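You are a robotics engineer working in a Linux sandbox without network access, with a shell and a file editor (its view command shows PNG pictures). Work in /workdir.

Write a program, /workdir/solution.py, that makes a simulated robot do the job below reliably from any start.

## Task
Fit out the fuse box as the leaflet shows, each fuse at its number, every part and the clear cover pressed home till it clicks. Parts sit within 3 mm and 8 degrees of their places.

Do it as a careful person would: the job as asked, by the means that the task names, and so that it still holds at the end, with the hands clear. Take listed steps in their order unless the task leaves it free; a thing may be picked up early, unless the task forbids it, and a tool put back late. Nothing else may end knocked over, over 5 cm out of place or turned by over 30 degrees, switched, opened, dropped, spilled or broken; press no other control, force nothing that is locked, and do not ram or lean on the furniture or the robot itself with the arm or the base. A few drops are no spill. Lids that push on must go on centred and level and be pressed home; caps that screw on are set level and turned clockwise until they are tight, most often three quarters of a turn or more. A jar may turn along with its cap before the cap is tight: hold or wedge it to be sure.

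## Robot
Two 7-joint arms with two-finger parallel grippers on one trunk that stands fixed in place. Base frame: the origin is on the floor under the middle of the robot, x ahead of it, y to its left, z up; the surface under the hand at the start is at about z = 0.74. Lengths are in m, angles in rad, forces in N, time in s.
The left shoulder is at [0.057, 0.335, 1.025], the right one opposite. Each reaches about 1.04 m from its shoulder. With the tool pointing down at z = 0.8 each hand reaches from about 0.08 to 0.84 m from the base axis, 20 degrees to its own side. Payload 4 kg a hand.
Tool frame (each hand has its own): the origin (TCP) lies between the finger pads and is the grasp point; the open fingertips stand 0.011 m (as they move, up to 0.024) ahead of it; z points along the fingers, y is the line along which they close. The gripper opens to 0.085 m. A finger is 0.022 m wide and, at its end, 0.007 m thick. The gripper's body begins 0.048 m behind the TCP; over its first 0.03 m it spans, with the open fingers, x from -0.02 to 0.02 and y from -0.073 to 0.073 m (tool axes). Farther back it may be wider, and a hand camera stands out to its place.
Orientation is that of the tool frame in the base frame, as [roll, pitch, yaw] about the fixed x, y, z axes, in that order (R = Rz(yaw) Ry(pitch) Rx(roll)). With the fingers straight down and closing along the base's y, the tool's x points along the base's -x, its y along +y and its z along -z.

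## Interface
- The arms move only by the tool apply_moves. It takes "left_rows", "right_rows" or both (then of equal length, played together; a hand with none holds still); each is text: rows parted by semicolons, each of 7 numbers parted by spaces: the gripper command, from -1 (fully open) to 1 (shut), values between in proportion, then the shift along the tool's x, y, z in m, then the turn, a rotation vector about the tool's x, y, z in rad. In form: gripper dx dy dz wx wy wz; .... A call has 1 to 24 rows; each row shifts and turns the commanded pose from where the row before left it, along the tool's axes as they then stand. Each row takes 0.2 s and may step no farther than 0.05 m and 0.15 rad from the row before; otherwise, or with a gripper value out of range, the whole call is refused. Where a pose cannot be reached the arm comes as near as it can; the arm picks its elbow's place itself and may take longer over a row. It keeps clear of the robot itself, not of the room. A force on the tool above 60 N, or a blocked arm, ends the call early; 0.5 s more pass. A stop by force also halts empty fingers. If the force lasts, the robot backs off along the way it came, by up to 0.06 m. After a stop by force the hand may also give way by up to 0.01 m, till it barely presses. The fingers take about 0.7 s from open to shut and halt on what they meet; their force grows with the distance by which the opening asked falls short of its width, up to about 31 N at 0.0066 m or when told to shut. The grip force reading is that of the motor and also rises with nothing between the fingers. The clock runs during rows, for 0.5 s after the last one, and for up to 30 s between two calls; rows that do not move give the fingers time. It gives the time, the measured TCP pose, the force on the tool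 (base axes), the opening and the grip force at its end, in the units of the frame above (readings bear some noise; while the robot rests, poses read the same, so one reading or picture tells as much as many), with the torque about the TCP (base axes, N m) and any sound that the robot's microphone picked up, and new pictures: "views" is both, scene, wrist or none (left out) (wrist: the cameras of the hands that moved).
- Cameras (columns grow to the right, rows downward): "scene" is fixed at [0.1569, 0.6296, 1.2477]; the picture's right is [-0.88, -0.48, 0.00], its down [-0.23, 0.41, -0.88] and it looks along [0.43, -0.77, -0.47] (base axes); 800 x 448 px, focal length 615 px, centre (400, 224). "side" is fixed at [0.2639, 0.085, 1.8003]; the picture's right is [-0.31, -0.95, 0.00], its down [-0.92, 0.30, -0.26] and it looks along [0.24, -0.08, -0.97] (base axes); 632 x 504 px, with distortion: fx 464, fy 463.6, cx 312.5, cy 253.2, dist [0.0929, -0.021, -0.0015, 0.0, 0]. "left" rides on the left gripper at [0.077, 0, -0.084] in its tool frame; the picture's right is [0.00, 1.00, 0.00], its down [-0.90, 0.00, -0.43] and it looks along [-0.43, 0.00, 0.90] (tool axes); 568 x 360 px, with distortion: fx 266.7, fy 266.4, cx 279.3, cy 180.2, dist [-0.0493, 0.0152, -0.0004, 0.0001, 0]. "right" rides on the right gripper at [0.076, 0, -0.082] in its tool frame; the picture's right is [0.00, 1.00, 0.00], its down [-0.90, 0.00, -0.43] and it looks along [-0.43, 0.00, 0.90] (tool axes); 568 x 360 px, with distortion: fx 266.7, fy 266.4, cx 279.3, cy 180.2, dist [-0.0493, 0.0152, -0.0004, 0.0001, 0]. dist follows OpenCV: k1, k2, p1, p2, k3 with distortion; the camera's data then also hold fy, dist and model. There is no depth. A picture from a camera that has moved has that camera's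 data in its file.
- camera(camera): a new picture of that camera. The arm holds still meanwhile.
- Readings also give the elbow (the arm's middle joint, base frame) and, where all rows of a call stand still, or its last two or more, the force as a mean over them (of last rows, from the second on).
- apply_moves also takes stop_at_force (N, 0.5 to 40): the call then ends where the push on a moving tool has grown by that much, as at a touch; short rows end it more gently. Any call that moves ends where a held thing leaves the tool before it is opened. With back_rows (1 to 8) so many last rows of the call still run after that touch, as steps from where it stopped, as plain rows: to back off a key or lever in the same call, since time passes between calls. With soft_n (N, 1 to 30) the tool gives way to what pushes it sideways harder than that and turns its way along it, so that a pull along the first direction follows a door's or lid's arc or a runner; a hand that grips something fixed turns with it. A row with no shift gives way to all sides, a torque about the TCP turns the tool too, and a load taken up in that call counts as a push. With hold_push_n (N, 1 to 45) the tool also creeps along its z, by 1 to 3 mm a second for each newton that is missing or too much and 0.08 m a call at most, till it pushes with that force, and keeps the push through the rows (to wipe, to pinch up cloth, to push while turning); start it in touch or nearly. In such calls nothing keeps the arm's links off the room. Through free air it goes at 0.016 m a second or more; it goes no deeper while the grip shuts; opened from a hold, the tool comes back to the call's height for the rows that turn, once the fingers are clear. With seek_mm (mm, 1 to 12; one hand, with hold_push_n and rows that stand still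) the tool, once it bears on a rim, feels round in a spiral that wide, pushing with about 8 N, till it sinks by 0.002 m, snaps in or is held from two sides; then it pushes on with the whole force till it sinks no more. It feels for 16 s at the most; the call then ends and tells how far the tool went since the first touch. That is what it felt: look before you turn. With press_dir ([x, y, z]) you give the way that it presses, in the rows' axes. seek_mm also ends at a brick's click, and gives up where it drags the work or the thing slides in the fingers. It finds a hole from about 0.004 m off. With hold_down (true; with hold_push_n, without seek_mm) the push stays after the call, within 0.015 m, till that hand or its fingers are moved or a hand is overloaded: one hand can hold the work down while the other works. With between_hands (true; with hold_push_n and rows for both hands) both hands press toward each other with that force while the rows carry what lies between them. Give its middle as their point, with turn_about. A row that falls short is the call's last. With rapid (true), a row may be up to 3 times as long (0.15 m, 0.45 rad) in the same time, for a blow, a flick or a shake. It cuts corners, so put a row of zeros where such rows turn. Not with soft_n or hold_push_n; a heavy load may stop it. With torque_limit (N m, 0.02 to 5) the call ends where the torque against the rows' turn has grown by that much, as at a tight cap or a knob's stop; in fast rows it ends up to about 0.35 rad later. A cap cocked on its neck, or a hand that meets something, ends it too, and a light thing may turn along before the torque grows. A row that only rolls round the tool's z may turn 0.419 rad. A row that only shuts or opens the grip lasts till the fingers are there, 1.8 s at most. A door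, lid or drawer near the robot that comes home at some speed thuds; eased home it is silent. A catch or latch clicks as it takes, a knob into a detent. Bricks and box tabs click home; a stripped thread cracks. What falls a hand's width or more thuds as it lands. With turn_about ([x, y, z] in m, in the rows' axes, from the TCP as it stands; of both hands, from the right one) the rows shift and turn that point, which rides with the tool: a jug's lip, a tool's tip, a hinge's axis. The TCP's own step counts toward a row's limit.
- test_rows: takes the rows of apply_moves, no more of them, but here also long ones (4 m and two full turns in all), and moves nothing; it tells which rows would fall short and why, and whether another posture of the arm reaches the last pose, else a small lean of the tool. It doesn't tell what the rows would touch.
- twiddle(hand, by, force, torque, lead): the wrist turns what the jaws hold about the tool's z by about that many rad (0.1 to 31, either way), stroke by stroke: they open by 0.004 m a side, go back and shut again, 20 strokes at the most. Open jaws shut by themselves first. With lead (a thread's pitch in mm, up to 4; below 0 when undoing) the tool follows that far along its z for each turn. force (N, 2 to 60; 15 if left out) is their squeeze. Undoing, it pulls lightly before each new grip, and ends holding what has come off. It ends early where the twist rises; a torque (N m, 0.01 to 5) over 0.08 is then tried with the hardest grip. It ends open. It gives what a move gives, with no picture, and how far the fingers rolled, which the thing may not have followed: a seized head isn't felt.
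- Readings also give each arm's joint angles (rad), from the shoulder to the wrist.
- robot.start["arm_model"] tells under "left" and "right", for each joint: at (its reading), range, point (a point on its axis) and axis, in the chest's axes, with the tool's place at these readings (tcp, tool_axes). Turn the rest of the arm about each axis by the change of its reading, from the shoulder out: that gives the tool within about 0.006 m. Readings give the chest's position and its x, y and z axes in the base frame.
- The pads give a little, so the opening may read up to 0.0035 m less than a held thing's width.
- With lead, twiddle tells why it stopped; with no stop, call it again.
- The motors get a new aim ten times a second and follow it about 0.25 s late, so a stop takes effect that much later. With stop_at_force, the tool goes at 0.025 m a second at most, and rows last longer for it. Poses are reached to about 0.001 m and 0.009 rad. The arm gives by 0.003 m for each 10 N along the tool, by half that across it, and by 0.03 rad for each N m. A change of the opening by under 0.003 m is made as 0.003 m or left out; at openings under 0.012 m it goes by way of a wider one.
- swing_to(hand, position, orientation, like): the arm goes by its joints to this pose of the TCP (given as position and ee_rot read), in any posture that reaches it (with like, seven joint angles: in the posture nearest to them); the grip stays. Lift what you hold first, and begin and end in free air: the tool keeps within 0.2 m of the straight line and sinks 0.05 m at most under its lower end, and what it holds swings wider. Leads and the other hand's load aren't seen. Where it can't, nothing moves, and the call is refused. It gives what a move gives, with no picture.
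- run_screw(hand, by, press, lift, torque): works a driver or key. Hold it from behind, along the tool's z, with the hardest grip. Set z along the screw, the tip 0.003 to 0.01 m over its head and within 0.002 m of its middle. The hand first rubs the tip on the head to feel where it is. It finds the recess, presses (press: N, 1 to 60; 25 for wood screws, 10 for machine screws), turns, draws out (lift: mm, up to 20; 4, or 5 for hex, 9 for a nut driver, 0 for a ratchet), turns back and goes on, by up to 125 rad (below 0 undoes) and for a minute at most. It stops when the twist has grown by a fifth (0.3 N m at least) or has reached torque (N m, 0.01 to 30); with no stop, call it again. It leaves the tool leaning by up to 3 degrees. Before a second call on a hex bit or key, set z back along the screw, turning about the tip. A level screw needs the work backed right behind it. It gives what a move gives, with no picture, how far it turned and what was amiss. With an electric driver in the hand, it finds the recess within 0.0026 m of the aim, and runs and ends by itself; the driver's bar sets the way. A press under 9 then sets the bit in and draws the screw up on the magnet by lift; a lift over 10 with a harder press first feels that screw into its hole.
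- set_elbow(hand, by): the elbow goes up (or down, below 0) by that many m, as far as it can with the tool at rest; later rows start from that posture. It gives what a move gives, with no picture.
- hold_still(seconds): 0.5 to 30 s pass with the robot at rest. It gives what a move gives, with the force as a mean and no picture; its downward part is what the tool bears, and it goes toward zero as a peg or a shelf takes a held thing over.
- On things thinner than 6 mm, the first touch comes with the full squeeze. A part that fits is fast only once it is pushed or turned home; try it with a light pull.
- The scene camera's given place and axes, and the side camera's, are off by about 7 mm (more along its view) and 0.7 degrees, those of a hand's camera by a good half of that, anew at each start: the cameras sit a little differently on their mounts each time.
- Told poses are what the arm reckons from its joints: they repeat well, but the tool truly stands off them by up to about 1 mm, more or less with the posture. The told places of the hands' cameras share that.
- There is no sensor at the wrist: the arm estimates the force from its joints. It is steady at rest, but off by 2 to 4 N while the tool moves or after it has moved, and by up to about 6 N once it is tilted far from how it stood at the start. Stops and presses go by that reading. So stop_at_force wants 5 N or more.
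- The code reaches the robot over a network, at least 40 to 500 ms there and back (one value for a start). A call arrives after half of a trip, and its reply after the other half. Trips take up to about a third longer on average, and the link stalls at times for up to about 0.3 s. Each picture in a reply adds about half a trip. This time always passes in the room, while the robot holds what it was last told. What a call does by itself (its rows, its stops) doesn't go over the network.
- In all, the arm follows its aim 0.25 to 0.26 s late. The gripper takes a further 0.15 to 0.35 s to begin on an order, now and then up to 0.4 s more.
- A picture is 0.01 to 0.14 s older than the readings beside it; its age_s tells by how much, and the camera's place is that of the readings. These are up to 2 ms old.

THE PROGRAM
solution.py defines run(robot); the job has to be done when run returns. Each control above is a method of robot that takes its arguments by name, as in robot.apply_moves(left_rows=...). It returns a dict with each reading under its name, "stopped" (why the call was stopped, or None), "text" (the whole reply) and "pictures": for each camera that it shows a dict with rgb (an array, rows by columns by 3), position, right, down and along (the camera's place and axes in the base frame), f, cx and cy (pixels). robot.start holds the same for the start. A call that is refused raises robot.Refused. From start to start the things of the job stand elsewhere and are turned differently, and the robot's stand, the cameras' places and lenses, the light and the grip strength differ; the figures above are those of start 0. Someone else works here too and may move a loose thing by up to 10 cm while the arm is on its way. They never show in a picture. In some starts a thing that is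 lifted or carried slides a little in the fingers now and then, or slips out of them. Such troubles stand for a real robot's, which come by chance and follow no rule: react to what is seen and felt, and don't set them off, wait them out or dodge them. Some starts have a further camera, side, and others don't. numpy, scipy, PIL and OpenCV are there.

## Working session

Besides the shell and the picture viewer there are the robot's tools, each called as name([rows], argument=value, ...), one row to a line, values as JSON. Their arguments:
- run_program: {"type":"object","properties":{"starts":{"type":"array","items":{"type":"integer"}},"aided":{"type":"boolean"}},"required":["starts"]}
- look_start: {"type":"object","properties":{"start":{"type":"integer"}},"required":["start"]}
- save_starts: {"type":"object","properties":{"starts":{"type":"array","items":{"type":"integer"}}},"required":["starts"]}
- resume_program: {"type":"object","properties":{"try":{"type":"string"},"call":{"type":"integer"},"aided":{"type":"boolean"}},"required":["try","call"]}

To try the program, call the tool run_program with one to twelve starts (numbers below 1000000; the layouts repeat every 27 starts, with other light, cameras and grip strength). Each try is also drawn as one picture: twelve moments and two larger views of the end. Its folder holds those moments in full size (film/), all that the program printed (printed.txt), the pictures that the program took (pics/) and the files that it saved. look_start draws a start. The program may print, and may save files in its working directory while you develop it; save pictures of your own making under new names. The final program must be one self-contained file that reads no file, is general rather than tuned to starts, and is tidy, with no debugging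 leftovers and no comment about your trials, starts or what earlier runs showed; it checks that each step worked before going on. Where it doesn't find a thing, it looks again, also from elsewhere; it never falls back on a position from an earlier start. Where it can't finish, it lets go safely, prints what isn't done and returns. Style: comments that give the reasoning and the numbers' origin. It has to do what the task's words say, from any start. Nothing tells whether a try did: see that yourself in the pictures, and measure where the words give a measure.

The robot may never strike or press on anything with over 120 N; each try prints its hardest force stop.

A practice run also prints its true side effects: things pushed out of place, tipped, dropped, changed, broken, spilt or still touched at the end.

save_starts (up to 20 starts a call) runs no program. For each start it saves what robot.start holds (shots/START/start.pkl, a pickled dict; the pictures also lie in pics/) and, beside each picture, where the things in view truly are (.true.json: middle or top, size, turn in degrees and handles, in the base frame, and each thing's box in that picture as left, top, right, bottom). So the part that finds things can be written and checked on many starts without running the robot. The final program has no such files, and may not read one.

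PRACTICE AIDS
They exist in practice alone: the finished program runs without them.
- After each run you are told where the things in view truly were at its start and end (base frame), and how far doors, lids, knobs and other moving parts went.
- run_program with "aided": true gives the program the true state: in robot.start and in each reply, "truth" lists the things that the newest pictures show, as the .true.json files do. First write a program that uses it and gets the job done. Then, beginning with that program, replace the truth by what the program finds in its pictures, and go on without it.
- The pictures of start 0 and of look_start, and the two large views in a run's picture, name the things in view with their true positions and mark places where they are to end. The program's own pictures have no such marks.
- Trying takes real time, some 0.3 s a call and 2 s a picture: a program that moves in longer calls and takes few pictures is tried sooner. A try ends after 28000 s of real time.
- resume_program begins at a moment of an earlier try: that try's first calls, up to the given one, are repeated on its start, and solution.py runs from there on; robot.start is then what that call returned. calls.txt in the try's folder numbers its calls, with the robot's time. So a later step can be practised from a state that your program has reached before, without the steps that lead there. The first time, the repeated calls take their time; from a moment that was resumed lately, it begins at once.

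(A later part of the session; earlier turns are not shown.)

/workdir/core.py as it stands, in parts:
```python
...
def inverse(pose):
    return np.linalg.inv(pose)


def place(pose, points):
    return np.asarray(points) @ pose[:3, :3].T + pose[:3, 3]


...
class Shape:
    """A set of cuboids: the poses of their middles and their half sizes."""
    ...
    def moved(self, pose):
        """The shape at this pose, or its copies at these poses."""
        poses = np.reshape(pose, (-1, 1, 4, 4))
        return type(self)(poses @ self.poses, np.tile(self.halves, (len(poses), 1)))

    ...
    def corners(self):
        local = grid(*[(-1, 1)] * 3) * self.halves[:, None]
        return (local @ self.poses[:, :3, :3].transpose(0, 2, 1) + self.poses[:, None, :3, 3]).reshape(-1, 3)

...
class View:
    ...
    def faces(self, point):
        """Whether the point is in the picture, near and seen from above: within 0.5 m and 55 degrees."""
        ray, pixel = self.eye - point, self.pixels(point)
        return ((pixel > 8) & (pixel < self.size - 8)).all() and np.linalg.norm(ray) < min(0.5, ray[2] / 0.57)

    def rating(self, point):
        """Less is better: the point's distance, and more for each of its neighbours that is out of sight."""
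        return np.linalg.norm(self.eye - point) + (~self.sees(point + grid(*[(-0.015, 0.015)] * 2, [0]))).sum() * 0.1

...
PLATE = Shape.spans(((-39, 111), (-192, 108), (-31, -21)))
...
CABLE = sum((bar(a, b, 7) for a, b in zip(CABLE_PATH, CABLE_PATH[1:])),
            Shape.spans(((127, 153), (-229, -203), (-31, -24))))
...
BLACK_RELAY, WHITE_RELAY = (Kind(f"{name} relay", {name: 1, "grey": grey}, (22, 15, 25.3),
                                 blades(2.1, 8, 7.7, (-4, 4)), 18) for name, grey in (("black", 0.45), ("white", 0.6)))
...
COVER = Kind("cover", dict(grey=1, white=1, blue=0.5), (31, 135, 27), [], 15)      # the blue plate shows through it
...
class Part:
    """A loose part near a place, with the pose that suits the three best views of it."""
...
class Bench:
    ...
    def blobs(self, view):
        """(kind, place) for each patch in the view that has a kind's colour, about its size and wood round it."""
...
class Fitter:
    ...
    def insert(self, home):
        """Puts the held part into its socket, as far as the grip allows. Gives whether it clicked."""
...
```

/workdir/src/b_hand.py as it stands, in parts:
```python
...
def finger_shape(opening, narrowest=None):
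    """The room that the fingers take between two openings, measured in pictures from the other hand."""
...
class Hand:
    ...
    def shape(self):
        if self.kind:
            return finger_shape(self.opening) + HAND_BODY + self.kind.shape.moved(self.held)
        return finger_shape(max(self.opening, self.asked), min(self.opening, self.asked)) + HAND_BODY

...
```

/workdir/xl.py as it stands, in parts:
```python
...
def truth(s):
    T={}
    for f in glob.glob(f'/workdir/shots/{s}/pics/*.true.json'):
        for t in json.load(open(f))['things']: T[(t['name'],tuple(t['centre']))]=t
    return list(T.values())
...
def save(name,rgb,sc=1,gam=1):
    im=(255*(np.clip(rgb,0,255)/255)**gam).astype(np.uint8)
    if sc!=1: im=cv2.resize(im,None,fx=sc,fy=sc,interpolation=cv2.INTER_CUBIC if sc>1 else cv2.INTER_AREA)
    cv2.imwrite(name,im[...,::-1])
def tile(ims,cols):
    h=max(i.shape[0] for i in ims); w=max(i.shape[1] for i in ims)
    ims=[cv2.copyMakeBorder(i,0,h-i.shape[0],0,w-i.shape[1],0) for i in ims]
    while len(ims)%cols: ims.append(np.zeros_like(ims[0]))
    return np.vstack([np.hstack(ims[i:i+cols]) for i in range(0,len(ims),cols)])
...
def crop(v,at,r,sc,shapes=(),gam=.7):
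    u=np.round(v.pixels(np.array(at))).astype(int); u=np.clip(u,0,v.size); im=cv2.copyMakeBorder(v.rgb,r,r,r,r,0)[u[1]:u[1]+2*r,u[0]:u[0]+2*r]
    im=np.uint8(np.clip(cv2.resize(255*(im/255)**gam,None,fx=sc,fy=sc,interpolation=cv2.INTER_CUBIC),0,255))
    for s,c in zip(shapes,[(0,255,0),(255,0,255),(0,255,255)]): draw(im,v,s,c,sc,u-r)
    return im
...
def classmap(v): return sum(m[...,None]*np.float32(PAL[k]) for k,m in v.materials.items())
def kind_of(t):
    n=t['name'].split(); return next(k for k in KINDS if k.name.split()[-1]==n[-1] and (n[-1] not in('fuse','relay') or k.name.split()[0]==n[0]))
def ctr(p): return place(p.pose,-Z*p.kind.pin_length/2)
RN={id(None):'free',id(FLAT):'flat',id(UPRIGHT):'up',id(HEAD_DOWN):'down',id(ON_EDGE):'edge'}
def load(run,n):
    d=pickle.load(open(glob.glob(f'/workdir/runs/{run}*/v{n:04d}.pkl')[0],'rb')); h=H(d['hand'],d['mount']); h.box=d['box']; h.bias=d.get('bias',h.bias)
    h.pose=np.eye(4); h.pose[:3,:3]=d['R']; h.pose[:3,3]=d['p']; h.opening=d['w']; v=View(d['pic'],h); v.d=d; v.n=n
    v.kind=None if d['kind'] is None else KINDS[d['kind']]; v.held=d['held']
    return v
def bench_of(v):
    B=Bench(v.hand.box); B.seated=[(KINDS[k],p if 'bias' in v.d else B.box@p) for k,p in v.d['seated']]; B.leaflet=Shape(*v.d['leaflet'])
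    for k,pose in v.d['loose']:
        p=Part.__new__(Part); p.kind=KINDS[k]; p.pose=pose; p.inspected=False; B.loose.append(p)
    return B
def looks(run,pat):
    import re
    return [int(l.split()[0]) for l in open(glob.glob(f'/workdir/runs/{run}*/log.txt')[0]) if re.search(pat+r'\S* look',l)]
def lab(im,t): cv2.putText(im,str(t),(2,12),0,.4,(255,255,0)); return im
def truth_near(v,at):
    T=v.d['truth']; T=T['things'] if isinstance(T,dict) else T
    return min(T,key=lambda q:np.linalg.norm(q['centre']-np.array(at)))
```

```bash
cd /workdir; cat > tmp/k3.py <<'E'
import sys; sys.path.insert(0,'/workdir')
from xl import *
run='027_start4'; at=np.array([.478,.063,.751]); ims=[]
ns=[n for n in looks(run,'survey_view') if 323<n<505]
vs=[load(run,n) for n in ns]; vs=sorted([v for v in vs if v.faces(at)],key=lambda v:v.rating(at))[:4]
for v in vs:
    B=bench_of(v); print(v.n,truth_near(v,at))
    print([(k.name,(m*1e3).round()) for k,m,_ in B.blobs(v)])
    p=Part(WHITE_RELAY,at,[v],B); print(RN[id(p.rest)],p.middle*1e3,p.quality)
    ims.append(lab(crop(v,at,45,4,[p.shape()]),v.n)); rgb=v.rgb; v.materials; v.rgb=np.uint8(classmap(v)); ims.append(crop(v,at,45,4,gam=1))
print([(p.kind.name,(p.middle*1e3).round()) for p in B.loose])
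save('tmp/a.png',tile(ims,4))
E
python tmp/k3.py
```

```text
332 {'name': 'white relay', 'centre': [0.478, 0.068, 0.751], 'size': [0.015, 0.023, 0.033], 'yaw': -72.0, 'tilt': 90, 'foot_top_z': [0.74, 0.763]}
[('red 10 A fuse', array([474., 105., 744.])), ('black relay', array([347.,  91., 747.])), ('white relay', array([481.,  75., 747.])), ('flasher', array([202., -11., 753.])), ('flasher', array([202., 152., 753.])), ('flasher', array([348.,  87., 753.])), ('flasher', array([478.,  71., 753.])), ('flasher', array([734., 157., 753.])), ('cover', array([734., 158., 753.]))]
edge [479.29  71.31 750.3 ] 0.8429259886608441
421 {'name': 'white relay', 'centre': [0.478, 0.068, 0.751], 'size': [0.015, 0.023, 0.033], 'yaw': -72.0, 'tilt': 90, 'foot_top_z': [0.74, 0.763]}
[('green 30 A fuse', array([589., 295., 744.])), ('yellow 20 A fuse', array([472., 207., 744.])), ('blue 15 A fuse', array([406., 237., 744.])), ('red 10 A fuse', array([474., 104., 744.])), ('orange 5 A fuse', array([475., 288., 744.])), ('purple 3 A fuse', array([595., 201., 744.])), ('black relay', array([349.,  90., 747.])), ('black relay', array([ 449., -159.,  747.])), ('white relay', array([482.,  74., 747.])), ('flasher', array([349.,  86., 753.])), ('flasher', array([480.,  70., 753.])), ('igniter', array([ 425., -154.,  751.])), ('cover', array([ 422., -156.,  753.]))]
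edge [480.22  70.62 750.3 ] 0.8622480839818243
326 {'name': 'white relay', 'centre': [0.478, 0.068, 0.751], 'size': [0.015, 0.023, 0.033], 'yaw': -72.0, 'tilt': 90, 'foot_top_z': [0.74, 0.763]}
[('yellow 20 A fuse', array([471., 208., 744.])), ('blue 15 A fuse', array([405., 237., 744.])), ('red 10 A fuse', array([473., 104., 744.])), ('purple 3 A fuse', array([594., 201., 744.])), ('black relay', array([350.,  87., 747.])), ('white relay', array([483.,  71., 747.])), ('flasher', array([349.,  87., 753.])), ('flasher', array([479.,  69., 753.]))]
edge [479.39  69.65 750.3 ] 0.8319635523891846
329 {'name': 'white relay', 'centre': [0.478, 0.068, 0.751], 'size': [0.015, 0.023, 0.033], 'yaw': -72.0, 'tilt': 90, 'foot_top_z': [0.74, 0.763]}
[('red 10 A fuse', array([473., 104., 744.])), ('black relay', array([353.,  90., 747.])), ('white relay', array([484.,  74., 747.])), ('flasher', array([351.,  86., 753.])), ('flasher', array([479.,  70., 753.]))]
edge [480.01  70.32 750.3 ] 0.8221822681211256
[('cover', array([734., 183., 753.])), ('igniter', array([ 424., -152.,  751.])), ('flasher', array([ 777., -286.,  753.])), ('diode', array([ 339., -375.,  745.])), ('purple 3 A fuse', array([593., 200., 742.])), ('yellow 20 A fuse', array([470., 206., 742.])), ('green 30 A fuse', array([586., 300., 742.])), ('blue 15 A fuse', array([403., 236., 742.])), ('orange 5 A fuse', array([472., 287., 742.])), ('blue 15 A fuse', array([696., 324., 742.])), ('red 10 A fuse', array([472., 103., 742.])), ('red 10 A fuse', array([527., 300., 760.])), ('black relay', array([350.,  84., 750.])), ('flasher', array([478.,  67., 753.]))]
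```

View /workdir/tmp/a.png

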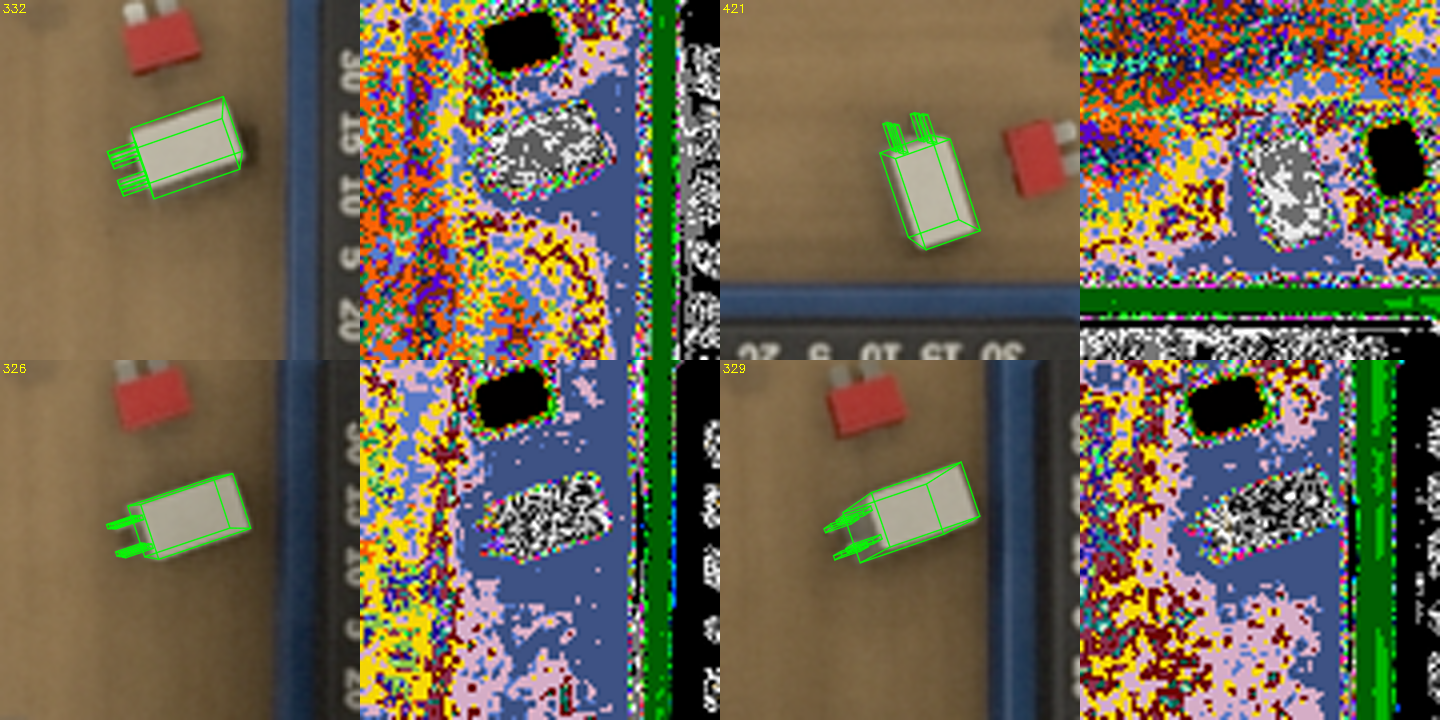

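```bash
cd /workdir; cat > lg.py <<'E'
import sys,re
run,a,b=sys.argv[1],int(sys.argv[2]),int(sys.argv[3]); pat=sys.argv[4] if len(sys.argv)>4 else ''
import glob
n=0
for l in open(glob.glob(f'/workdir/runs/{run}*/log.txt')[0]):
    m=re.match(r'(?:## )?(\d+) ',l)
    if m: n=int(m.group(1))
    if a<=n<=b and re.search(pat,l) and 'can_follow' not in l: print(re.sub(r' +',' ',l.rstrip()).replace('(right hand)','').replace('(left hand)','').replace('the force on the tool changed by as much as was asked; the','TOUCH').replace('approach/first_reached','appr')[:170])
E
python lg.py 027_start8 570 660 '^ |grip|##|fetch [rl]|fetch/approach look'; head -30 runs/027_start8/log.txt >/dev/null; grep "new.*blue 15" runs/027_start8/log.txt | head; python - <<'E'
import sys; sys.path.insert(0,'/workdir')
from xl import *
for t in truth(8):
    if 'fuse' in t['name']: print(t['name'],t['centre'],t['yaw'],t['tilt'],t['foot_top_z'])
E
```

```text
## 572 t=947 cpu=82 real=1601 green 30 A fuse: clicked True True, height 0.0
 inspected blue 15 A fuse [657.4 42.6 742.6] flat head -14 cant 0 q 0.89 cr 0
588 fetch/approach look
 track True blue 15 A fuse [656.8 42.9 742.6] flat head -17 cant 0 q 0.89 cr 0 moved [-0.6 0.3 0. ] 2.3
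589 979s fetch l 1 [664. 46.4 781.4] w31.7 F [-1. 1. -1.]
590 980s fetch l 1 7 [663.4 46.3 767.8] w31.7 F [-2. 0. -0.]
591 982s fetch/grip l 1 [663.8 46. 769.6] w0.0 F [-2. 0. 2.]
592 984s fetch/grip l 1 [663.3 46.1 769.4] w25.9 F [-1. -1. 2.]
## 592 t=984 cpu=85 real=1664 blue 15 A fuse: the fingers did not close on it as planned
 new blue 15 A fuse [664.6 63.2 742.6] flat head -14 cant 0 q 0.85 cr 0
 inspected None
607 fetch/approach look
 track True blue 15 A fuse [664.6 63.2 742.6] flat head -13 cant 0 q 0.85 cr 0 moved [-0. -0. 0.] 0.3
608 1008s fetch l 1 [667.4 69. 782.2] w32.0 F [-1. -1. -3.]
609 1010s fetch l 1 7 [667.6 67.6 767.6] w32.0 F [ 1. -1. -1.]
610 1012s fetch/grip l 1 [667.7 67.1 769.4] w0.0 F [-2. 1. 2.]
611 1013s fetch/grip l 1 [667. 67.8 767.3] w25.9 F [-1. 1. -2.]
## 611 t=1013 cpu=89 real=1715 blue 15 A fuse: the fingers did not close on it as planned
 new blue 15 A fuse [664.4 125.1 742.5] flat head 34 cant 0 q 0.85 cr 0
 inspected None
630 fetch/approach look
 track True blue 15 A fuse [663.7 124.7 742.5] flat head 33 cant 0 q 0.85 cr 0 moved [-0.8 -0.4 -0. ] 1.0
631 1051s fetch l 1 [670.4 133.5 782.2] w32.0 F [ 1. -1. -2.]
632 1052s fetch l 1 7 [670.2 134.3 767.3] w32.0 F [ 0. -1. -1.]
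633 1054s fetch/grip l 1 [670.3 133.6 769.8] w0.0 F [ 0. -0. 2.]
634 1056s fetch/grip l 1 [670.6 133.7 769.4] w25.9 F [ 2. -1. 3.]
## 634 t=1056 cpu=95 real=1786 blue 15 A fuse: the fingers did not close on it as planned
 new blue 15 A fuse [654. 142.1 742.5] flat head 27 cant 0 q 0.87 cr 1
 inspected None
 inspected blue 15 A fuse [654. 142.2 742.5] flat head 28 cant 0 q 0.88 cr 1
## 655 t=1090 cpu=102 real=1848 blue 15 A fuse: no hand can get at it
   new blue 15 A fuse [657.   43.  742.6] flat head -14 cant 0 q 0.87 cr 1
   new blue 15 A fuse [649.7 255.1 742.4] flat head -55 cant 0 q 0.82 cr 0
   new blue 15 A fuse [664.6  63.2 742.6] flat head -14 cant 0 q 0.85 cr 0
   new blue 15 A fuse [664.4 125.1 742.5] flat head 34 cant 0 q 0.85 cr 0
   new blue 15 A fuse [654.  142.1 742.5] flat head 27 cant 0 q 0.87 cr 1
green thirty amp fuse [0.658, 0.173, 0.743] 0.0 88 [0.74, 0.746]
blue fifteen amp fuse [0.66, 0.046, 0.743] 75.0 88 [0.74, 0.746]
red ten amp fuse [0.726, -0.048, 0.743] -48.0 88 [0.74, 0.746]
orange five amp fuse [0.588, 0.257, 0.743] 86.0 88 [0.74, 0.746]
yellow twenty amp fuse [0.483, 0.062, 0.743] 57.0 88 [0.74, 0.746]
red ten amp fuse [0.356, 0.054, 0.743] 47.0 88 [0.74, 0.746]
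purple three amp fuse [0.696, -0.004, 0.743] -141.0 88 [0.74, 0.746]
blue fifteen amp fuse [0.655, 0.258, 0.743] 35.0 88 [0.74, 0.746]
clear fuse cover [0.74, 0.13, 0.753] -72.0 0 [0.74, 0.767]
```

```bash
cd /workdir; cat > tmp/k4.py <<'E'
import sys; sys.path.insert(0,'/workdir')
from xl import *
import re
def tcp(run,n):
    for l in open(f'/workdir/runs/{run}/log.txt'):
        if l.startswith(f'{n} '): return np.array(re.search(r'\[([^\]]*)\]',l).group(1).split(),float)/1e3
ims=[]
for a in sys.argv[1:]:
    run,n=a.split(':'); run=glob.glob(f'/workdir/runs/{run}*')[0].split('/')[-1]; n=int(n)
    v=load(run,n); B=bench_of(v); g=v.tool.copy(); g[:3,3]=tcp(run,n+2)-v.hand.bias
    tip=place(g,Z*.022); p=min(B.loose,key=lambda p:np.linalg.norm(p.middle-tip))
    t=truth_near(v,p.middle) if v.d['truth'] else None
    print(n,v.hand.name,'bias',v.hand.bias*1e3,p.kind.name,'model',ctr(p)*1e3,'truth',t and (t['name'],t['centre'],t['yaw'],t['tilt'],t['foot_top_z']))
    print('   tool z',g[:3,2],'y',g[:3,1],'part in tool',place(inverse(g),p.middle)*1e3,'y axis in part',(inverse(p.pose)@g)[:3,1],'tip low',finger_shape(p.kind.width).moved(g).corners()[:,2].min()*1e3,'table',B.table*1e3)
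    f=finger_shape(v.hand.opening); f=Shape(f.poses[:2],f.halves[:2])
    ims.append(lab(crop(v,p.middle,55,4,[p.shape(),f.moved(g)]),a))
save('tmp/a.png',tile(ims,4))
E
python tmp/k4.py 027_start8:588 027_start8:607 027_start8:630 $(python - <<'E'
import sys; sys.path.insert(0,'/workdir')
from xl import *
for run,ns in (('027_start4',(2106,2440,2537)),('027_start7',(1011,1474))):
    L=looks(run,'approach')
    for n in ns: print(f"{run}:{max(k for k in L if k<n)}",end=' ')
E
)
```

```text
588 left bias [1.56 1.66 2.32] blue 15 A fuse model [658.23  45.85 742.6 ] truth ('blue fifteen amp fuse', [0.66, 0.046, 0.743], 75.0, 88, [0.74, 0.746])
   tool z [ 0.  0. -1.] y [-0.25 -0.97 -0.  ] part in tool [-3.8   3.08 22.88] y axis in part [ 0. -0.  1.] tip low 741.1236554011342 table 739.987060383273
607 left bias [1.56 1.66 2.32] blue 15 A fuse model [665.4   66.49 742.57] truth ('blue fifteen amp fuse', [0.667, 0.067, 0.743], 75.0, 88, [0.74, 0.746])
   tool z [ 0.  0. -1.] y [0.24 0.97 0.  ] part in tool [ 0.75 -3.05 22.69] y axis in part [ 0.01  0.   -1.  ] tip low 740.8609205858664 table 739.987060383273
630 left bias [1.56 1.66 2.32] blue 15 A fuse model [662.56 127.9  742.53] truth ('blue fifteen amp fuse', [0.664, 0.128, 0.743], 123.0, 88, [0.74, 0.746])
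   tool z [-0.    0.01 -1.  ] y [ 0.55 -0.83 -0.01] part in tool [-7.74  4.1  22.4 ] y axis in part [-0.   -0.01  1.  ] tip low 740.4874911530494 table 739.987060383273
2102 left bias [0.52 0.26 2.47] green 30 A fuse model [589.1  302.19 741.92] truth ('green thirty amp fuse', [0.59, 0.302, 0.743], 35.0, 88, [0.74, 0.746])
   tool z [ 0.   -0.01 -1.  ] y [ 0.58 -0.81  0.01] part in tool [ 5.62 -0.72 22.39] y axis in part [ 1.    0.01 -0.01] tip low 739.8448945465111 table 739.2876909218024
2436 left bias [0.52 0.26 2.47] purple 3 A fuse model [593.14 196.8  741.97] truth ('purple three amp fuse', [0.595, 0.196, 0.743], -88.0, 88, [0.74, 0.746])
   tool z [ 0.   -0.01 -1.  ] y [ 0.    1.   -0.01] part in tool [ 0.49  4.8  21.81] y axis in part [-0.   -0.01  1.  ] tip low 739.3106653220515 table 739.2876909218024
2533 left bias [0.52 0.26 2.47] blue 15 A fuse model [695.53 327.64 741.86] truth ('blue fifteen amp fuse', [0.697, 0.327, 0.743], 94.0, 88, [0.74, 0.746])
   tool z [-0. -0. -1.] y [ 1.    0.07 -0.  ] part in tool [ 1.11 -0.67 22.67] y axis in part [ 1. -0. -0.] tip low 740.1355975795566 table 739.2876909218024
1007 left bias [-0.84 -0.64  2.1 ] green 30 A fuse model [584.3  326.53 742.54] truth ('green thirty amp fuse', [0.583, 0.326, 0.743], -86.0, 88, [0.74, 0.746])
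   tool z [-0.  0. -1.] y [-0.09  1.    0.  ] part in tool [ 0.67  2.79 21.97] y axis in part [0.01 0.   1.  ] tip low 740.1515487294716 table 739.8228097389418
1470 left bias [-0.84 -0.64  2.1 ] blue 15 A fuse model [314.75 278.72 742.52] truth ('blue fifteen amp fuse', [0.314, 0.279, 0.743], -109.0, 88, [0.74, 0.746])
   tool z [-0.2   0.06 -0.98] y [-0.93  0.31  0.21] part in tool [-0.39 -0.05 25.13] y axis in part [0.98 0.21 0.01] tip low 739.6254338102866 table 739.8228097389418
```

View /workdir/tmp/a.png

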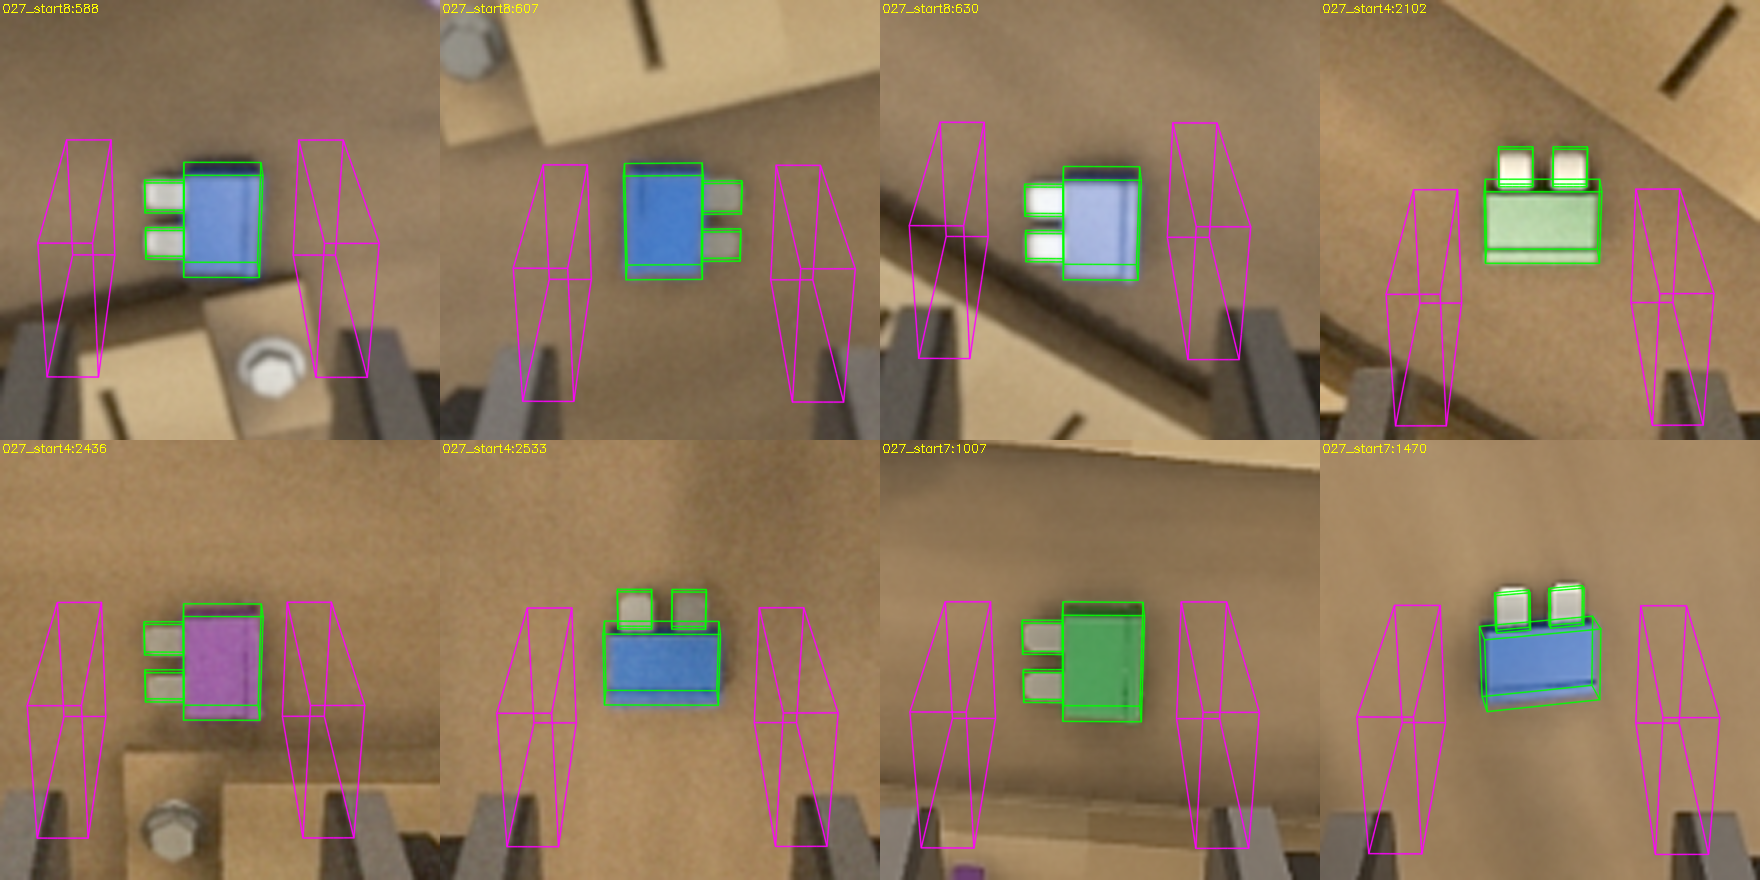

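```bash
cd /workdir; python lg.py 027_start6 245 282 | cut -c1-150; python lg.py 027_start6 850 872; grep "new white" runs/027_start6/log.txt | head -5; python - <<'E'
import sys; sys.path.insert(0,'/workdir')
from xl import *
for t in truth(6):
    if 'red' in t['name'] or 'white' in t['name']: print(t['name'],t['centre'],t['yaw'],t['tilt'],t['foot_top_z'])
E
```

```text
247 392s fetch/appr r 24 [ 692.5 -201.8 827.5] w31.8 F [ 1. -0. 1.] [ 0.4 1.3 1. 0.5 2.2 -1.7 -1.7]
248 393s fetch/approach r 1 [ 692.6 -199.9 827.9] w31.8 F [ 1. -1. 1.]
249 fetch/approach look
 track True white relay [ 676.3 -196.8 747.1] flat head 168 cant 0 q 0.87 cr 0 moved [0.1 0.1 0. ] 1.7
250 395s fetch r 1 [ 684.8 -199. 787.5] w31.8 F [-0. -1. 0.]
251 397s fetch r 1 7 [ 681.8 -197.7 774.2] w31.8 F [ 1. -2. 0.]
252 398s fetch/grip r 1 [ 682.9 -197.9 779.2] w0.0 F [ 0. -0. 2.] in row 1 : the force on the tool passed its limit at 60 N (the reading
## 252 t=398 cpu=45 real=739 white relay: the right arm stopped: stopped in row 1 : the force on the tool passed its limit at 60 N (the readings are f
253 399s recover/rise r 1 [ 682.7 -198.5 817.7] w0.0 F [ 1. -1. -0.]
255 406s fetch/appr r 22 [ 693.6 -199.5 827.9] w36.7 F [ 1. -0. 0.] [ 0.3 1.2 0.7 0.5 2.5 -1.7 1.4]
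256 407s fetch/approach r 1 [ 692.8 -200.1 826.8] w36.7 F [ 1. -1. 0.]
257 fetch/approach look
 track True white relay [ 671.7 -195.9 747.1] flat head 170 cant 0 q 0.87 cr 0 moved [-4.6 0.9 -0. ] 1.5
258 409s fetch r 1 [ 680.6 -198.1 790. ] w36.7 F [ 1. -0. 1.]
259 410s fetch r 1 7 [ 677.7 -196.7 774.6] w36.7 F [ 1. -1. 5.]
260 412s fetch/grip r 1 [ 680.1 -197. 779.3] w0.0 F [-0. -1. 1.] in row 1 : the force on the tool passed its limit at 60 N (the reading
## 260 t=412 cpu=46 real=761 white relay: the right arm stopped: stopped in row 1 : the force on the tool passed its limit at 60 N (the readings are f
261 413s recover/rise r 1 [ 680. -196.5 819.7] w0.0 F [1. 0. 0.]
263 418s fetch/appr r 12 [ 673.4 -183.4 821.5] w38.8 F [-1. -0. 0.] [ 0.7 1.2 1. 0.9 2.4 -1.4 -0.1]
264 419s fetch/approach r 1 [ 674.1 -184.8 822.3] w38.8 F [-1. -0. 0.]
265 fetch/approach look
 track True white relay [ 673. -196.7 747.1] flat head 169 cant 0 q 0.87 cr 0 moved [ 1.3 -0.8 0. ] 1.4
266 421s fetch r 1 [ 673.5 -191.8 782.8] w38.8 F [-2. 0. 0.]
267 422s fetch r 1 7 [ 672.9 -195.4 768.2] w38.8 F [-1. -0. 2.]
268 424s fetch/grip r 1 [ 673.8 -194.6 771. ] w27.6 F [-0. 1. 6.]
269 425s fetch/grip r 1 [ 673.1 -195.4 769. ] w39.5 F [-1. 0. 2.]
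## 269 t=425 cpu=48 real=784 white relay: the fingers did not close on it as planned
270 426s recover/rise r 1 [ 673.2 -196.1 809.2] w39.5 F [-0. 0. 0.]
272 430s inspect r 13 [ 673.8 -211.5 824.2] w39.5 F [-0. -2. -2.]
273 inspect look
276 436s inspect r 22 [ 672.6 -182.2 825.7] w39.5 F [ 0. 0. -0.]
277 inspect look
279 440s inspect r 11 [ 658.8 -196.2 826. ] w39.5 F [-1. -0. -0.]
280 inspect look
 inspected white relay [ 672. -199.9 747.1] flat head 167 cant 0 q 0.83 cr 1
## 280 t=440 cpu=53 real=813 white relay: no hand can get at it
281 446s recover/rise r 1 [ 658.8 -196.5 865.5] w39.5 F [-0. 2. 0.]
850 1395s inspect/park r 3 [ 420.7 -500. 1002.8] w0.0 F [ 0. -1. -0.] [ 0.5 0.7 1.6 1.7 2.4 -1.5 -1.1]
851 1409s inspect/park r swing_to [ 419.8 -499.4 1000.2] w0.0 F [ 0. -0. 1.] [-0.7 0.3 -0.4 1.7 0.1 1.2 1.1]
853 1412s inspect l 6 [550.8 310.7 838.9] w27.6 F [ 0. -2. 1.]
854 inspect look
856 1419s inspect l 22 [528.8 287.3 839.9] w27.6 F [ 0. -1. 3.]
857 inspect look
859 1422s inspect l 11 [530.5 308.4 840.3] w27.6 F [ 1. -1. 1.]
860 inspect look
 inspected red 10 A fuse [538.9 298.8 761.5] free head 64 cant 90 q 0.82 cr 1
862 1428s fetch/appr l 5 [502.3 325.7 829.2] w31.5 F [ 1. -2. 2.] [-1.1 1.1 -1.2 2.3 2.1 0.4 1.9]
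863 1429s fetch/approach l 1 [503. 326.6 829.2] w31.5 F [ 1. -2. 2.]
864 fetch/approach look
 track True red 10 A fuse [539.2 299. 761.5] free head 65 cant 90 q 0.82 cr 1 moved [0.2 0.2 0. ] 0.7
865 1431s fetch l 1 [524.1 310.4 798.4] w31.5 F [ 0. -1. 2.]
866 1432s fetch l 1 7 [532.4 305.4 787.1] w31.5 F [ 0. -0. 2.]
867 1434s fetch/grip l 1 [532.2 305.6 787.2] w19.6 F [-1. -0. 3.]
868 1435s fetch/rise l 1 [532.4 305.3 832.7] w0.0 F [ 1. -2. 1.] in row 1 : the held thing left the tool; the commanded pose is now the
## 868 t=1435 cpu=160 real=2505 red 10 A fuse: it slipped out of the fingers
871 1441s locate/survey_view/view_of l 24 [511. 305. 936.5] w0.0 F [-0. -2. 2.]
872 locate/survey_view/view_of look
 new red 10 A fuse [539.8 298.6 760. ] up head 64 cant 90 q 0.90 cr 1
   new white relay [ 506.2 -550.   747.3] flat head 63 cant 0 q 0.88 cr 0
   new white relay [ 676.2 -196.9  747.1] flat head 167 cant 0 q 0.87 cr 0
red ten amp fuse [0.7, 0.107, 0.743] -41.0 88 [0.74, 0.746]
red ten amp fuse [0.539, 0.298, 0.759] -23.0 1 [0.749, 0.768]
white relay [0.503, -0.549, 0.747] 153.0 90 [0.74, 0.755]
white relay [0.675, -0.2, 0.747] -103.0 90 [0.74, 0.755]
```

```bash
cd /workdir; python tmp/k4.py 027_start6:249 027_start6:257 027_start6:265 027_start6:864; cat > tmp/k5.py <<'E'
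import sys; sys.path.insert(0,'/workdir')
from xl import *
ims=[cv2.imread('tmp/a.png')[...,::-1]]
r=[]
for n,at in ((854,(.539,.298,.758)),(857,(.539,.298,.758)),(273,(.675,-.2,.747)),(277,(.675,-.2,.747))):
    v=load('027_start6',n); B=bench_of(v)
    r.append(lab(crop(v,at,55 if n>300 else 110,4 if n>300 else 2,[] if n>300 else [(CABLE+PLATE).moved(B.box)]),n))
save('tmp/a.png',np.vstack([ims[0],np.hstack(r)]))
E
python tmp/k5.py
```

```text
249 right bias [0. 0. 0.] white relay model [ 675.3  -200.67  747.08] truth ('white relay', [0.675, -0.2, 0.747], -103.0, 90, [0.74, 0.755])
   tool z [-0.2   0.05 -0.98] y [ 0.95 -0.22 -0.21] part in tool [-0.62  0.08 27.7 ] y axis in part [-0.98 -0.21  0.  ] tip low 746.6288721871614 table 739.5152283629335
257 right bias [0. 0. 0.] white relay model [ 675.5  -200.6   747.08] truth ('white relay', [0.671, -0.2, 0.747], -101.0, 90, [0.74, 0.755])
   tool z [-0.2   0.04 -0.98] y [-0.96  0.2   0.21] part in tool [ 0.36 -4.39 27.2 ] y axis in part [0.98 0.21 0.  ] tip low 747.0136472297573 table 739.5152283629335
265 right bias [0. 0. 0.] white relay model [ 671.01 -199.72  747.08] truth ('white relay', [0.671, -0.2, 0.747], -100.0, 90, [0.74, 0.755])
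   tool z [-0.04 -0.21 -0.98] y [ 0.17  0.96 -0.21] part in tool [ 1.11  3.72 20.8 ] y axis in part [-0.   -0.21  0.98] tip low 740.60954621456 table 739.5152283629335
864 left bias [ 0.52 -0.25  2.21] red 10 A fuse model [538.77 298.42 758.16] truth ('red ten amp fuse', [0.539, 0.298, 0.759], -23.0, 1, [0.749, 0.768])
   tool z [ 0.54 -0.37 -0.76] y [ 0.43  0.89 -0.13] part in tool [ 8.12  0.07 24.05] y axis in part [ 1.  0. -0.] tip low 757.1393773564425 table 739.5152283629335
```

View /workdir/tmp/a.png

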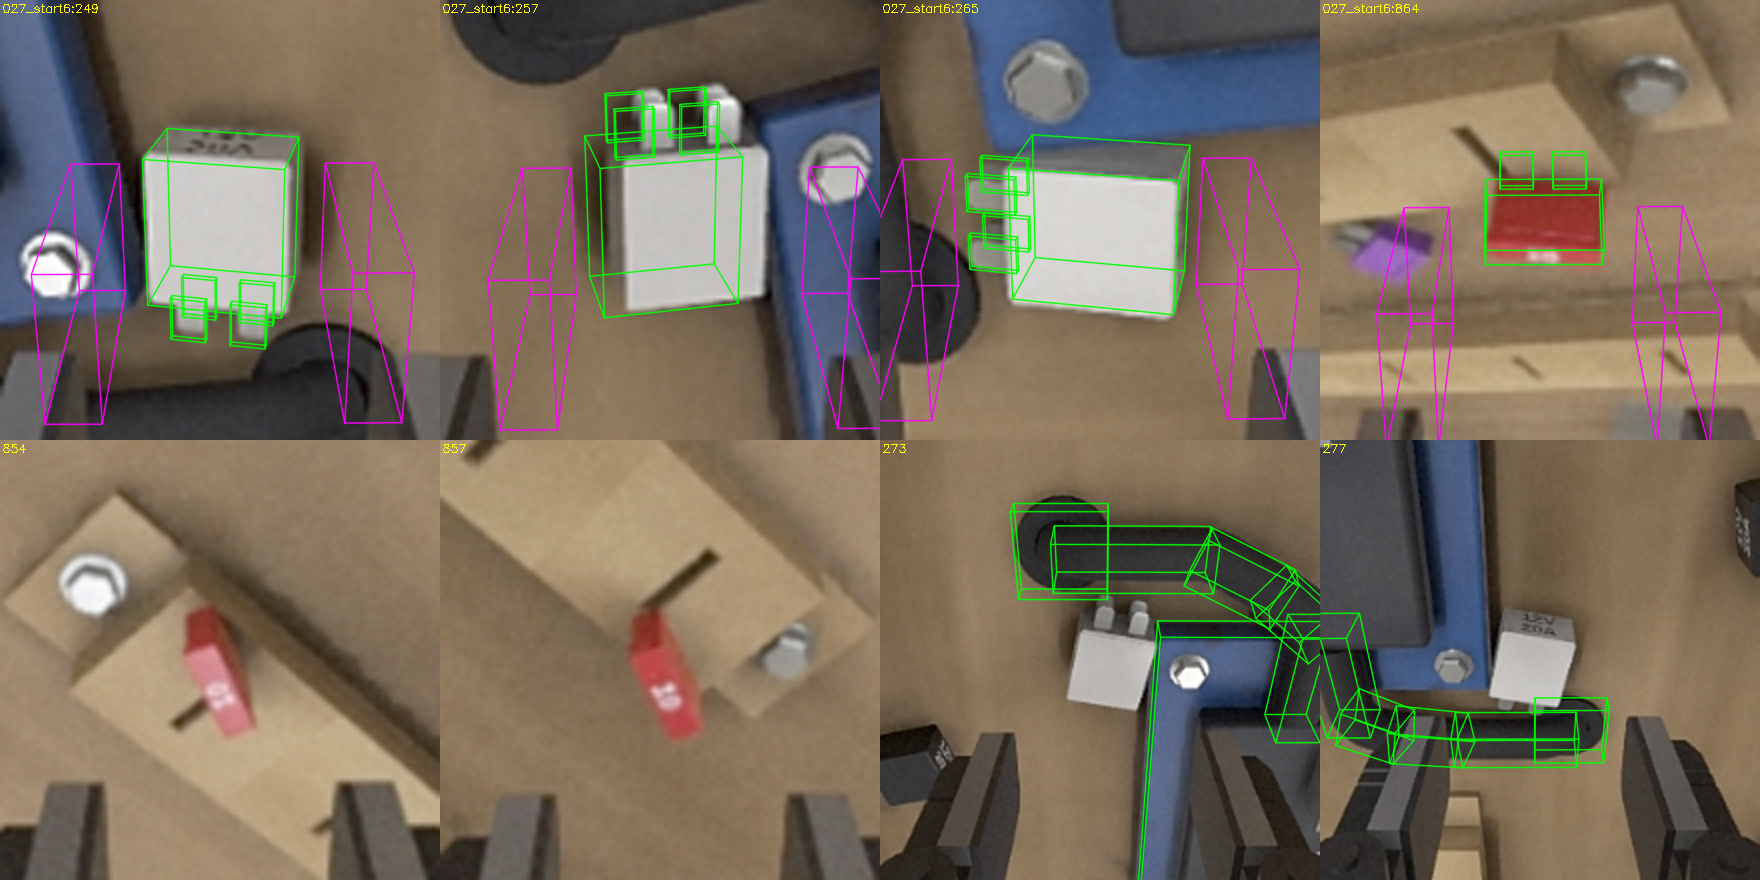

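```bash
cd /workdir; cat > tmp/odd.py <<'E'
import sys; sys.path.insert(0,'/workdir')
from xl import *
import collections
print([ (k,type(v).__name__) for k,v in json.load(open(glob.glob('/workdir/shots/6/pics/*.true.json')[0])).items()])
for s in range(27):
    T=truth(s); out=[]
    for t in T:
        k=kind_of(t); z=t['centre'][2]; flat=.74+k.thickness/2 if k is not COVER else .7535
        std=abs(z-flat)<.0016 and (abs(t['tilt']-89)<3 if k is not COVER else t['tilt']<2)
        rack=t['tilt']<2 and abs(abs(t['yaw'])-90)<2 and k is not COVER
        if not std: out.append(f"{k.name.replace(' A fuse','')}{'(R)' if rack else ''} {np.round(np.array(t['centre'])*1e3).astype(int).tolist()} y{t['yaw']:.0f} t{t['tilt']}" if not rack else f"{k.name.replace(' A fuse','')}(R z{z*1e3:.0f})")
    print(s,len(T),'; '.join(out))
E
python tmp/odd.py
```

```text
[('time_s', 'float'), ('things', 'list')]
0 16 
1 16 purple 3(R z757)
2 16 green 30(R z757); purple 3(R z757); blue 15 [699, 376, 745] y7 t88
3 16 
4 16 red 10(R z757)
5 16 blue 15(R z757)
6 16 red 10 [539, 298, 759] y-23 t1
7 16 purple 3(R z757); igniter [570, -337, 756] y-26 t101
8 16 
9 16 green 30(R z757); black relay [670, -156, 752] y-5 t109
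10 16 green 30(R z757); red 10 [674, 80, 747] y-120 t88; red 10(R z757); purple 3(R z757)
11 16 blue 15(R z757); yellow 20 [538, 226, 746] y-90 t98; purple 3(R z757); flasher [612, -164, 757] y93 t99
12 16 purple 3(R z757); blue 15 [640, 281, 746] y90 t104
13 16 red 10(R z757)
14 16 green 30(R z757); red 10 [667, 181, 747] y-95 t108; red 10(R z757); black relay [581, -218, 752] y87 t90
15 16 green 30 [667, 322, 749] y-176 t94; diode [593, -257, 749] y70 t90
16 16 yellow 20(R z757)
17 16 green 30(R z757); purple 3(R z757)
18 16 red 10(R z757); blue 15(R z757)
19 16 blue 15(R z757)
20 16 green 30(R z757); flasher [705, -221, 757] y-32 t100
21 16 green 30(R z757); purple 3(R z757); igniter [609, -503, 755] y-90 t90
22 16 yellow 20 [507, 140, 746] y175 t88; red 10(R z757)
23 16 yellow 20 [543, 187, 759] y-26 t0; diode [668, -218, 752] y64 t130
24 16 green 30(R z757); blue 15(R z757)
25 16 green 30(R z757); purple 3(R z757); igniter [600, -262, 755] y115 t94
26 16 green 30(R z757); blue 15 [605, 474, 745] y-180 t99; white relay [637, -118, 752] y87 t90
```

```bash
cd /workdir; python lg.py 027_start7 262 287 'insert|press|let_go|##'; python lg.py 027_start7 380 397 'insert|press|let_go|##'; python lg.py 027_start7 1340 1362 'insert|press|let_go|##|new'
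```

```text
266 410s insert/first_reached r 22 [438.3 124.9 848.2] w22.4 F [ 0. -1. -0.] foot [-109.4 56.6 44.3] [ 0.5 0.7 -0.2 1.7 2.6 -0.5 1.4]
267 insert look truth-model [-0.4 -0. -1.9] black relay yaw -90.0 tilt 0 | model yaw 180 tilt 0
269 412s insert r 4 [614.7 124.7 837.6] w22.4 F [-0. 0. 0.] foot [66.9 56.6 33.7]
270 413s insert r 3 [615.2 124.3 816.3] w22.4 F [1. 2. 0.] foot [67.6 56.2 12.3]
271 414s insert r 1 [614.8 123.6 815.7] w22.4 F [1. 3. 0.] foot [67. 55.6 11.8]
272 insert look truth-model [-0.8 0.2 -1.4] black relay yaw -90.0 tilt 1 | model yaw 180 tilt 0
273 416s insert/push r 6 14 [615.9 123.5 812.2] w22.4 F [-3. -1. 14.] foot [68.3 55.8 8.4]
274 419s insert/push r 11 14 [615.8 123.7 811.9] w22.4 F [-3. -0. 12.] foot [68.2 56. 8.1]
275 insert look truth-model [ 0.1 -0.1 -1.7] black relay yaw -90.0 tilt 0 | model yaw -180 tilt 1
276 421s insert r 1 [613.6 123.7 817.4] w22.4 F [ 1. 2. -0.] foot [65.7 55.2 13.3]
277 422s insert r 1 [615.2 126.8 816. ] w22.4 F [0. 2. 0.] foot [67.4 58.5 12. ]
278 423s insert r 1 [614.4 125.3 816.2] w22.4 F [ 0. 2. -1.] foot [66.6 57.5 12.4]
279 insert look truth-model [-0.4 -0.6 -2. ] black relay yaw -90.0 tilt 0 | model yaw 180 tilt 0
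280 425s insert/push r 6 14 [615.1 125. 810.9] w22.4 F [-4. -4. 14.] foot [67.3 57.3 7.1]
281 428s insert/push r 11 14 [615.6 124.9 807.9] w22.4 F [-3. -2. 12.] foot [67.9 57.3 4.2] heard: snap
282 430s let_go r 1 [615.5 124.8 807.7] w30.4 F [-1. 1. 0.]
283 432s let_go/rise r 1 [614.2 125.7 830.1] w30.4 F [1. 1. 2.]
284 434s press r 4 [615.5 136.9 846.3] w0.0 F [1. 2. 1.]
285 435s press r 1 [614.8 138.9 827.9] w0.0 F [2. 2. 3.]
286 436s press/push r 6 16 [615.1 138.8 828.3] w0.0 F [2. 2. 3.]
287 438s press/rise r 2 [613.1 137.3 846. ] w0.0 F [0. 1. 0.]
## 287 t=438 cpu=43 real=847 black relay: clicked True True, height 7.8
381 581s insert/first_reached r 22 [437.7 52.1 849.9] w22.7 F [ 0. 4. -0.] foot [-109.9 -16.3 44.7] [ 0.2 0.7 -0.6 1.8 -0.2 0.4 -1.9]
382 insert look truth-model [-0.8 -0.2 1.6] white relay yaw -90.0 tilt 0 | model yaw -180 tilt 0
384 583s insert r 4 [616.3 52. 838.5] w22.7 F [0. 1. 0.] foot [ 68.6 -16. 33.4]
385 584s insert r 3 [613.5 51.9 817.7] w22.7 F [1. 1. 1.] foot [ 66. -16.1 12.6]
386 585s insert r 1 [615.6 52.1 816.9] w22.7 F [1. 2. 1.] foot [ 68. -15.9 11.8]
387 insert look truth-model [-0.7 -0.3 1.6] white relay yaw -90.0 tilt 0 | model yaw -180 tilt 0
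388 587s insert/push r 6 14 [616.3 51.7 809.8] w22.7 F [-0. -1. 13.] foot [ 68.9 -16. 4.8]
389 590s insert/push r 11 14 [616.3 51.8 809.7] w22.7 F [-1. -3. 13.] foot [ 68.8 -15.9 4.7]
390 592s insert/push r 6 24 [616.2 51.7 809.2] w22.4 F [-5. -5. 23.] foot [ 68.9 -15.8 4.3]
391 594s let_go r 1 [616.1 51.7 809.2] w30.4 F [1. 1. 2.]
392 595s let_go/rise r 1 [615. 52.5 826.5] w30.4 F [1. 0. 0.]
393 596s press r 4 [617.3 65.5 845.4] w0.0 F [ 2. -0. 0.]
394 598s press r 1 [614.6 66.8 828.1] w0.0 F [2. 2. 2.]
395 600s press/push r 6 16 [615. 67. 825.9] w0.0 F [-3. -2. 16.]
396 602s press/push r 6 30 [614.8 67. 825.7] w0.0 F [-7. -5. 31.]
397 604s press/rise r 2 [615.2 66.8 860.4] w0.0 F [1. 1. 1.]
## 397 t=604 cpu=51 real=1159 white relay: clicked False False, height 5.1
1340 1948s insert/push r 6 14 [548.2 55.6 802.7] w19.6 F [-1. 1. 13.] foot [ 0.8 -7.6 5.9]
1341 1951s insert/push r 11 14 [548.3 55.3 799.1] w19.6 F [-2. 0. 14.] foot [ 0.9 -7.9 2.3] heard: snap
1342 1953s let_go r 1 [548.3 55.3 799.1] w27.6 F [0. 2. 2.]
1343 1954s let_go/rise r 1 [547.5 54.2 812.7] w27.6 F [1. 1. 1.]
1344 1955s press r 4 [547.2 73.8 833.5] w0.0 F [1. 1. 0.]
1345 1956s press r 1 [548. 74.9 815.1] w0.0 F [2. 0. 1.]
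1346 1958s press/push r 6 16 [547.8 75.1 808.5] w0.0 F [-1. -2. 16.]
1347 1959s press/rise r 2 [547.5 74.9 854.3] w0.0 F [2. 1. 1.]
## 1347 t=1959 cpu=115 real=3485 yellow 20 A fuse: clicked True True, height 0.8
## 1358 t=1976 cpu=116 real=3510 red 10 A fuse: it slipped out of the fingers
```

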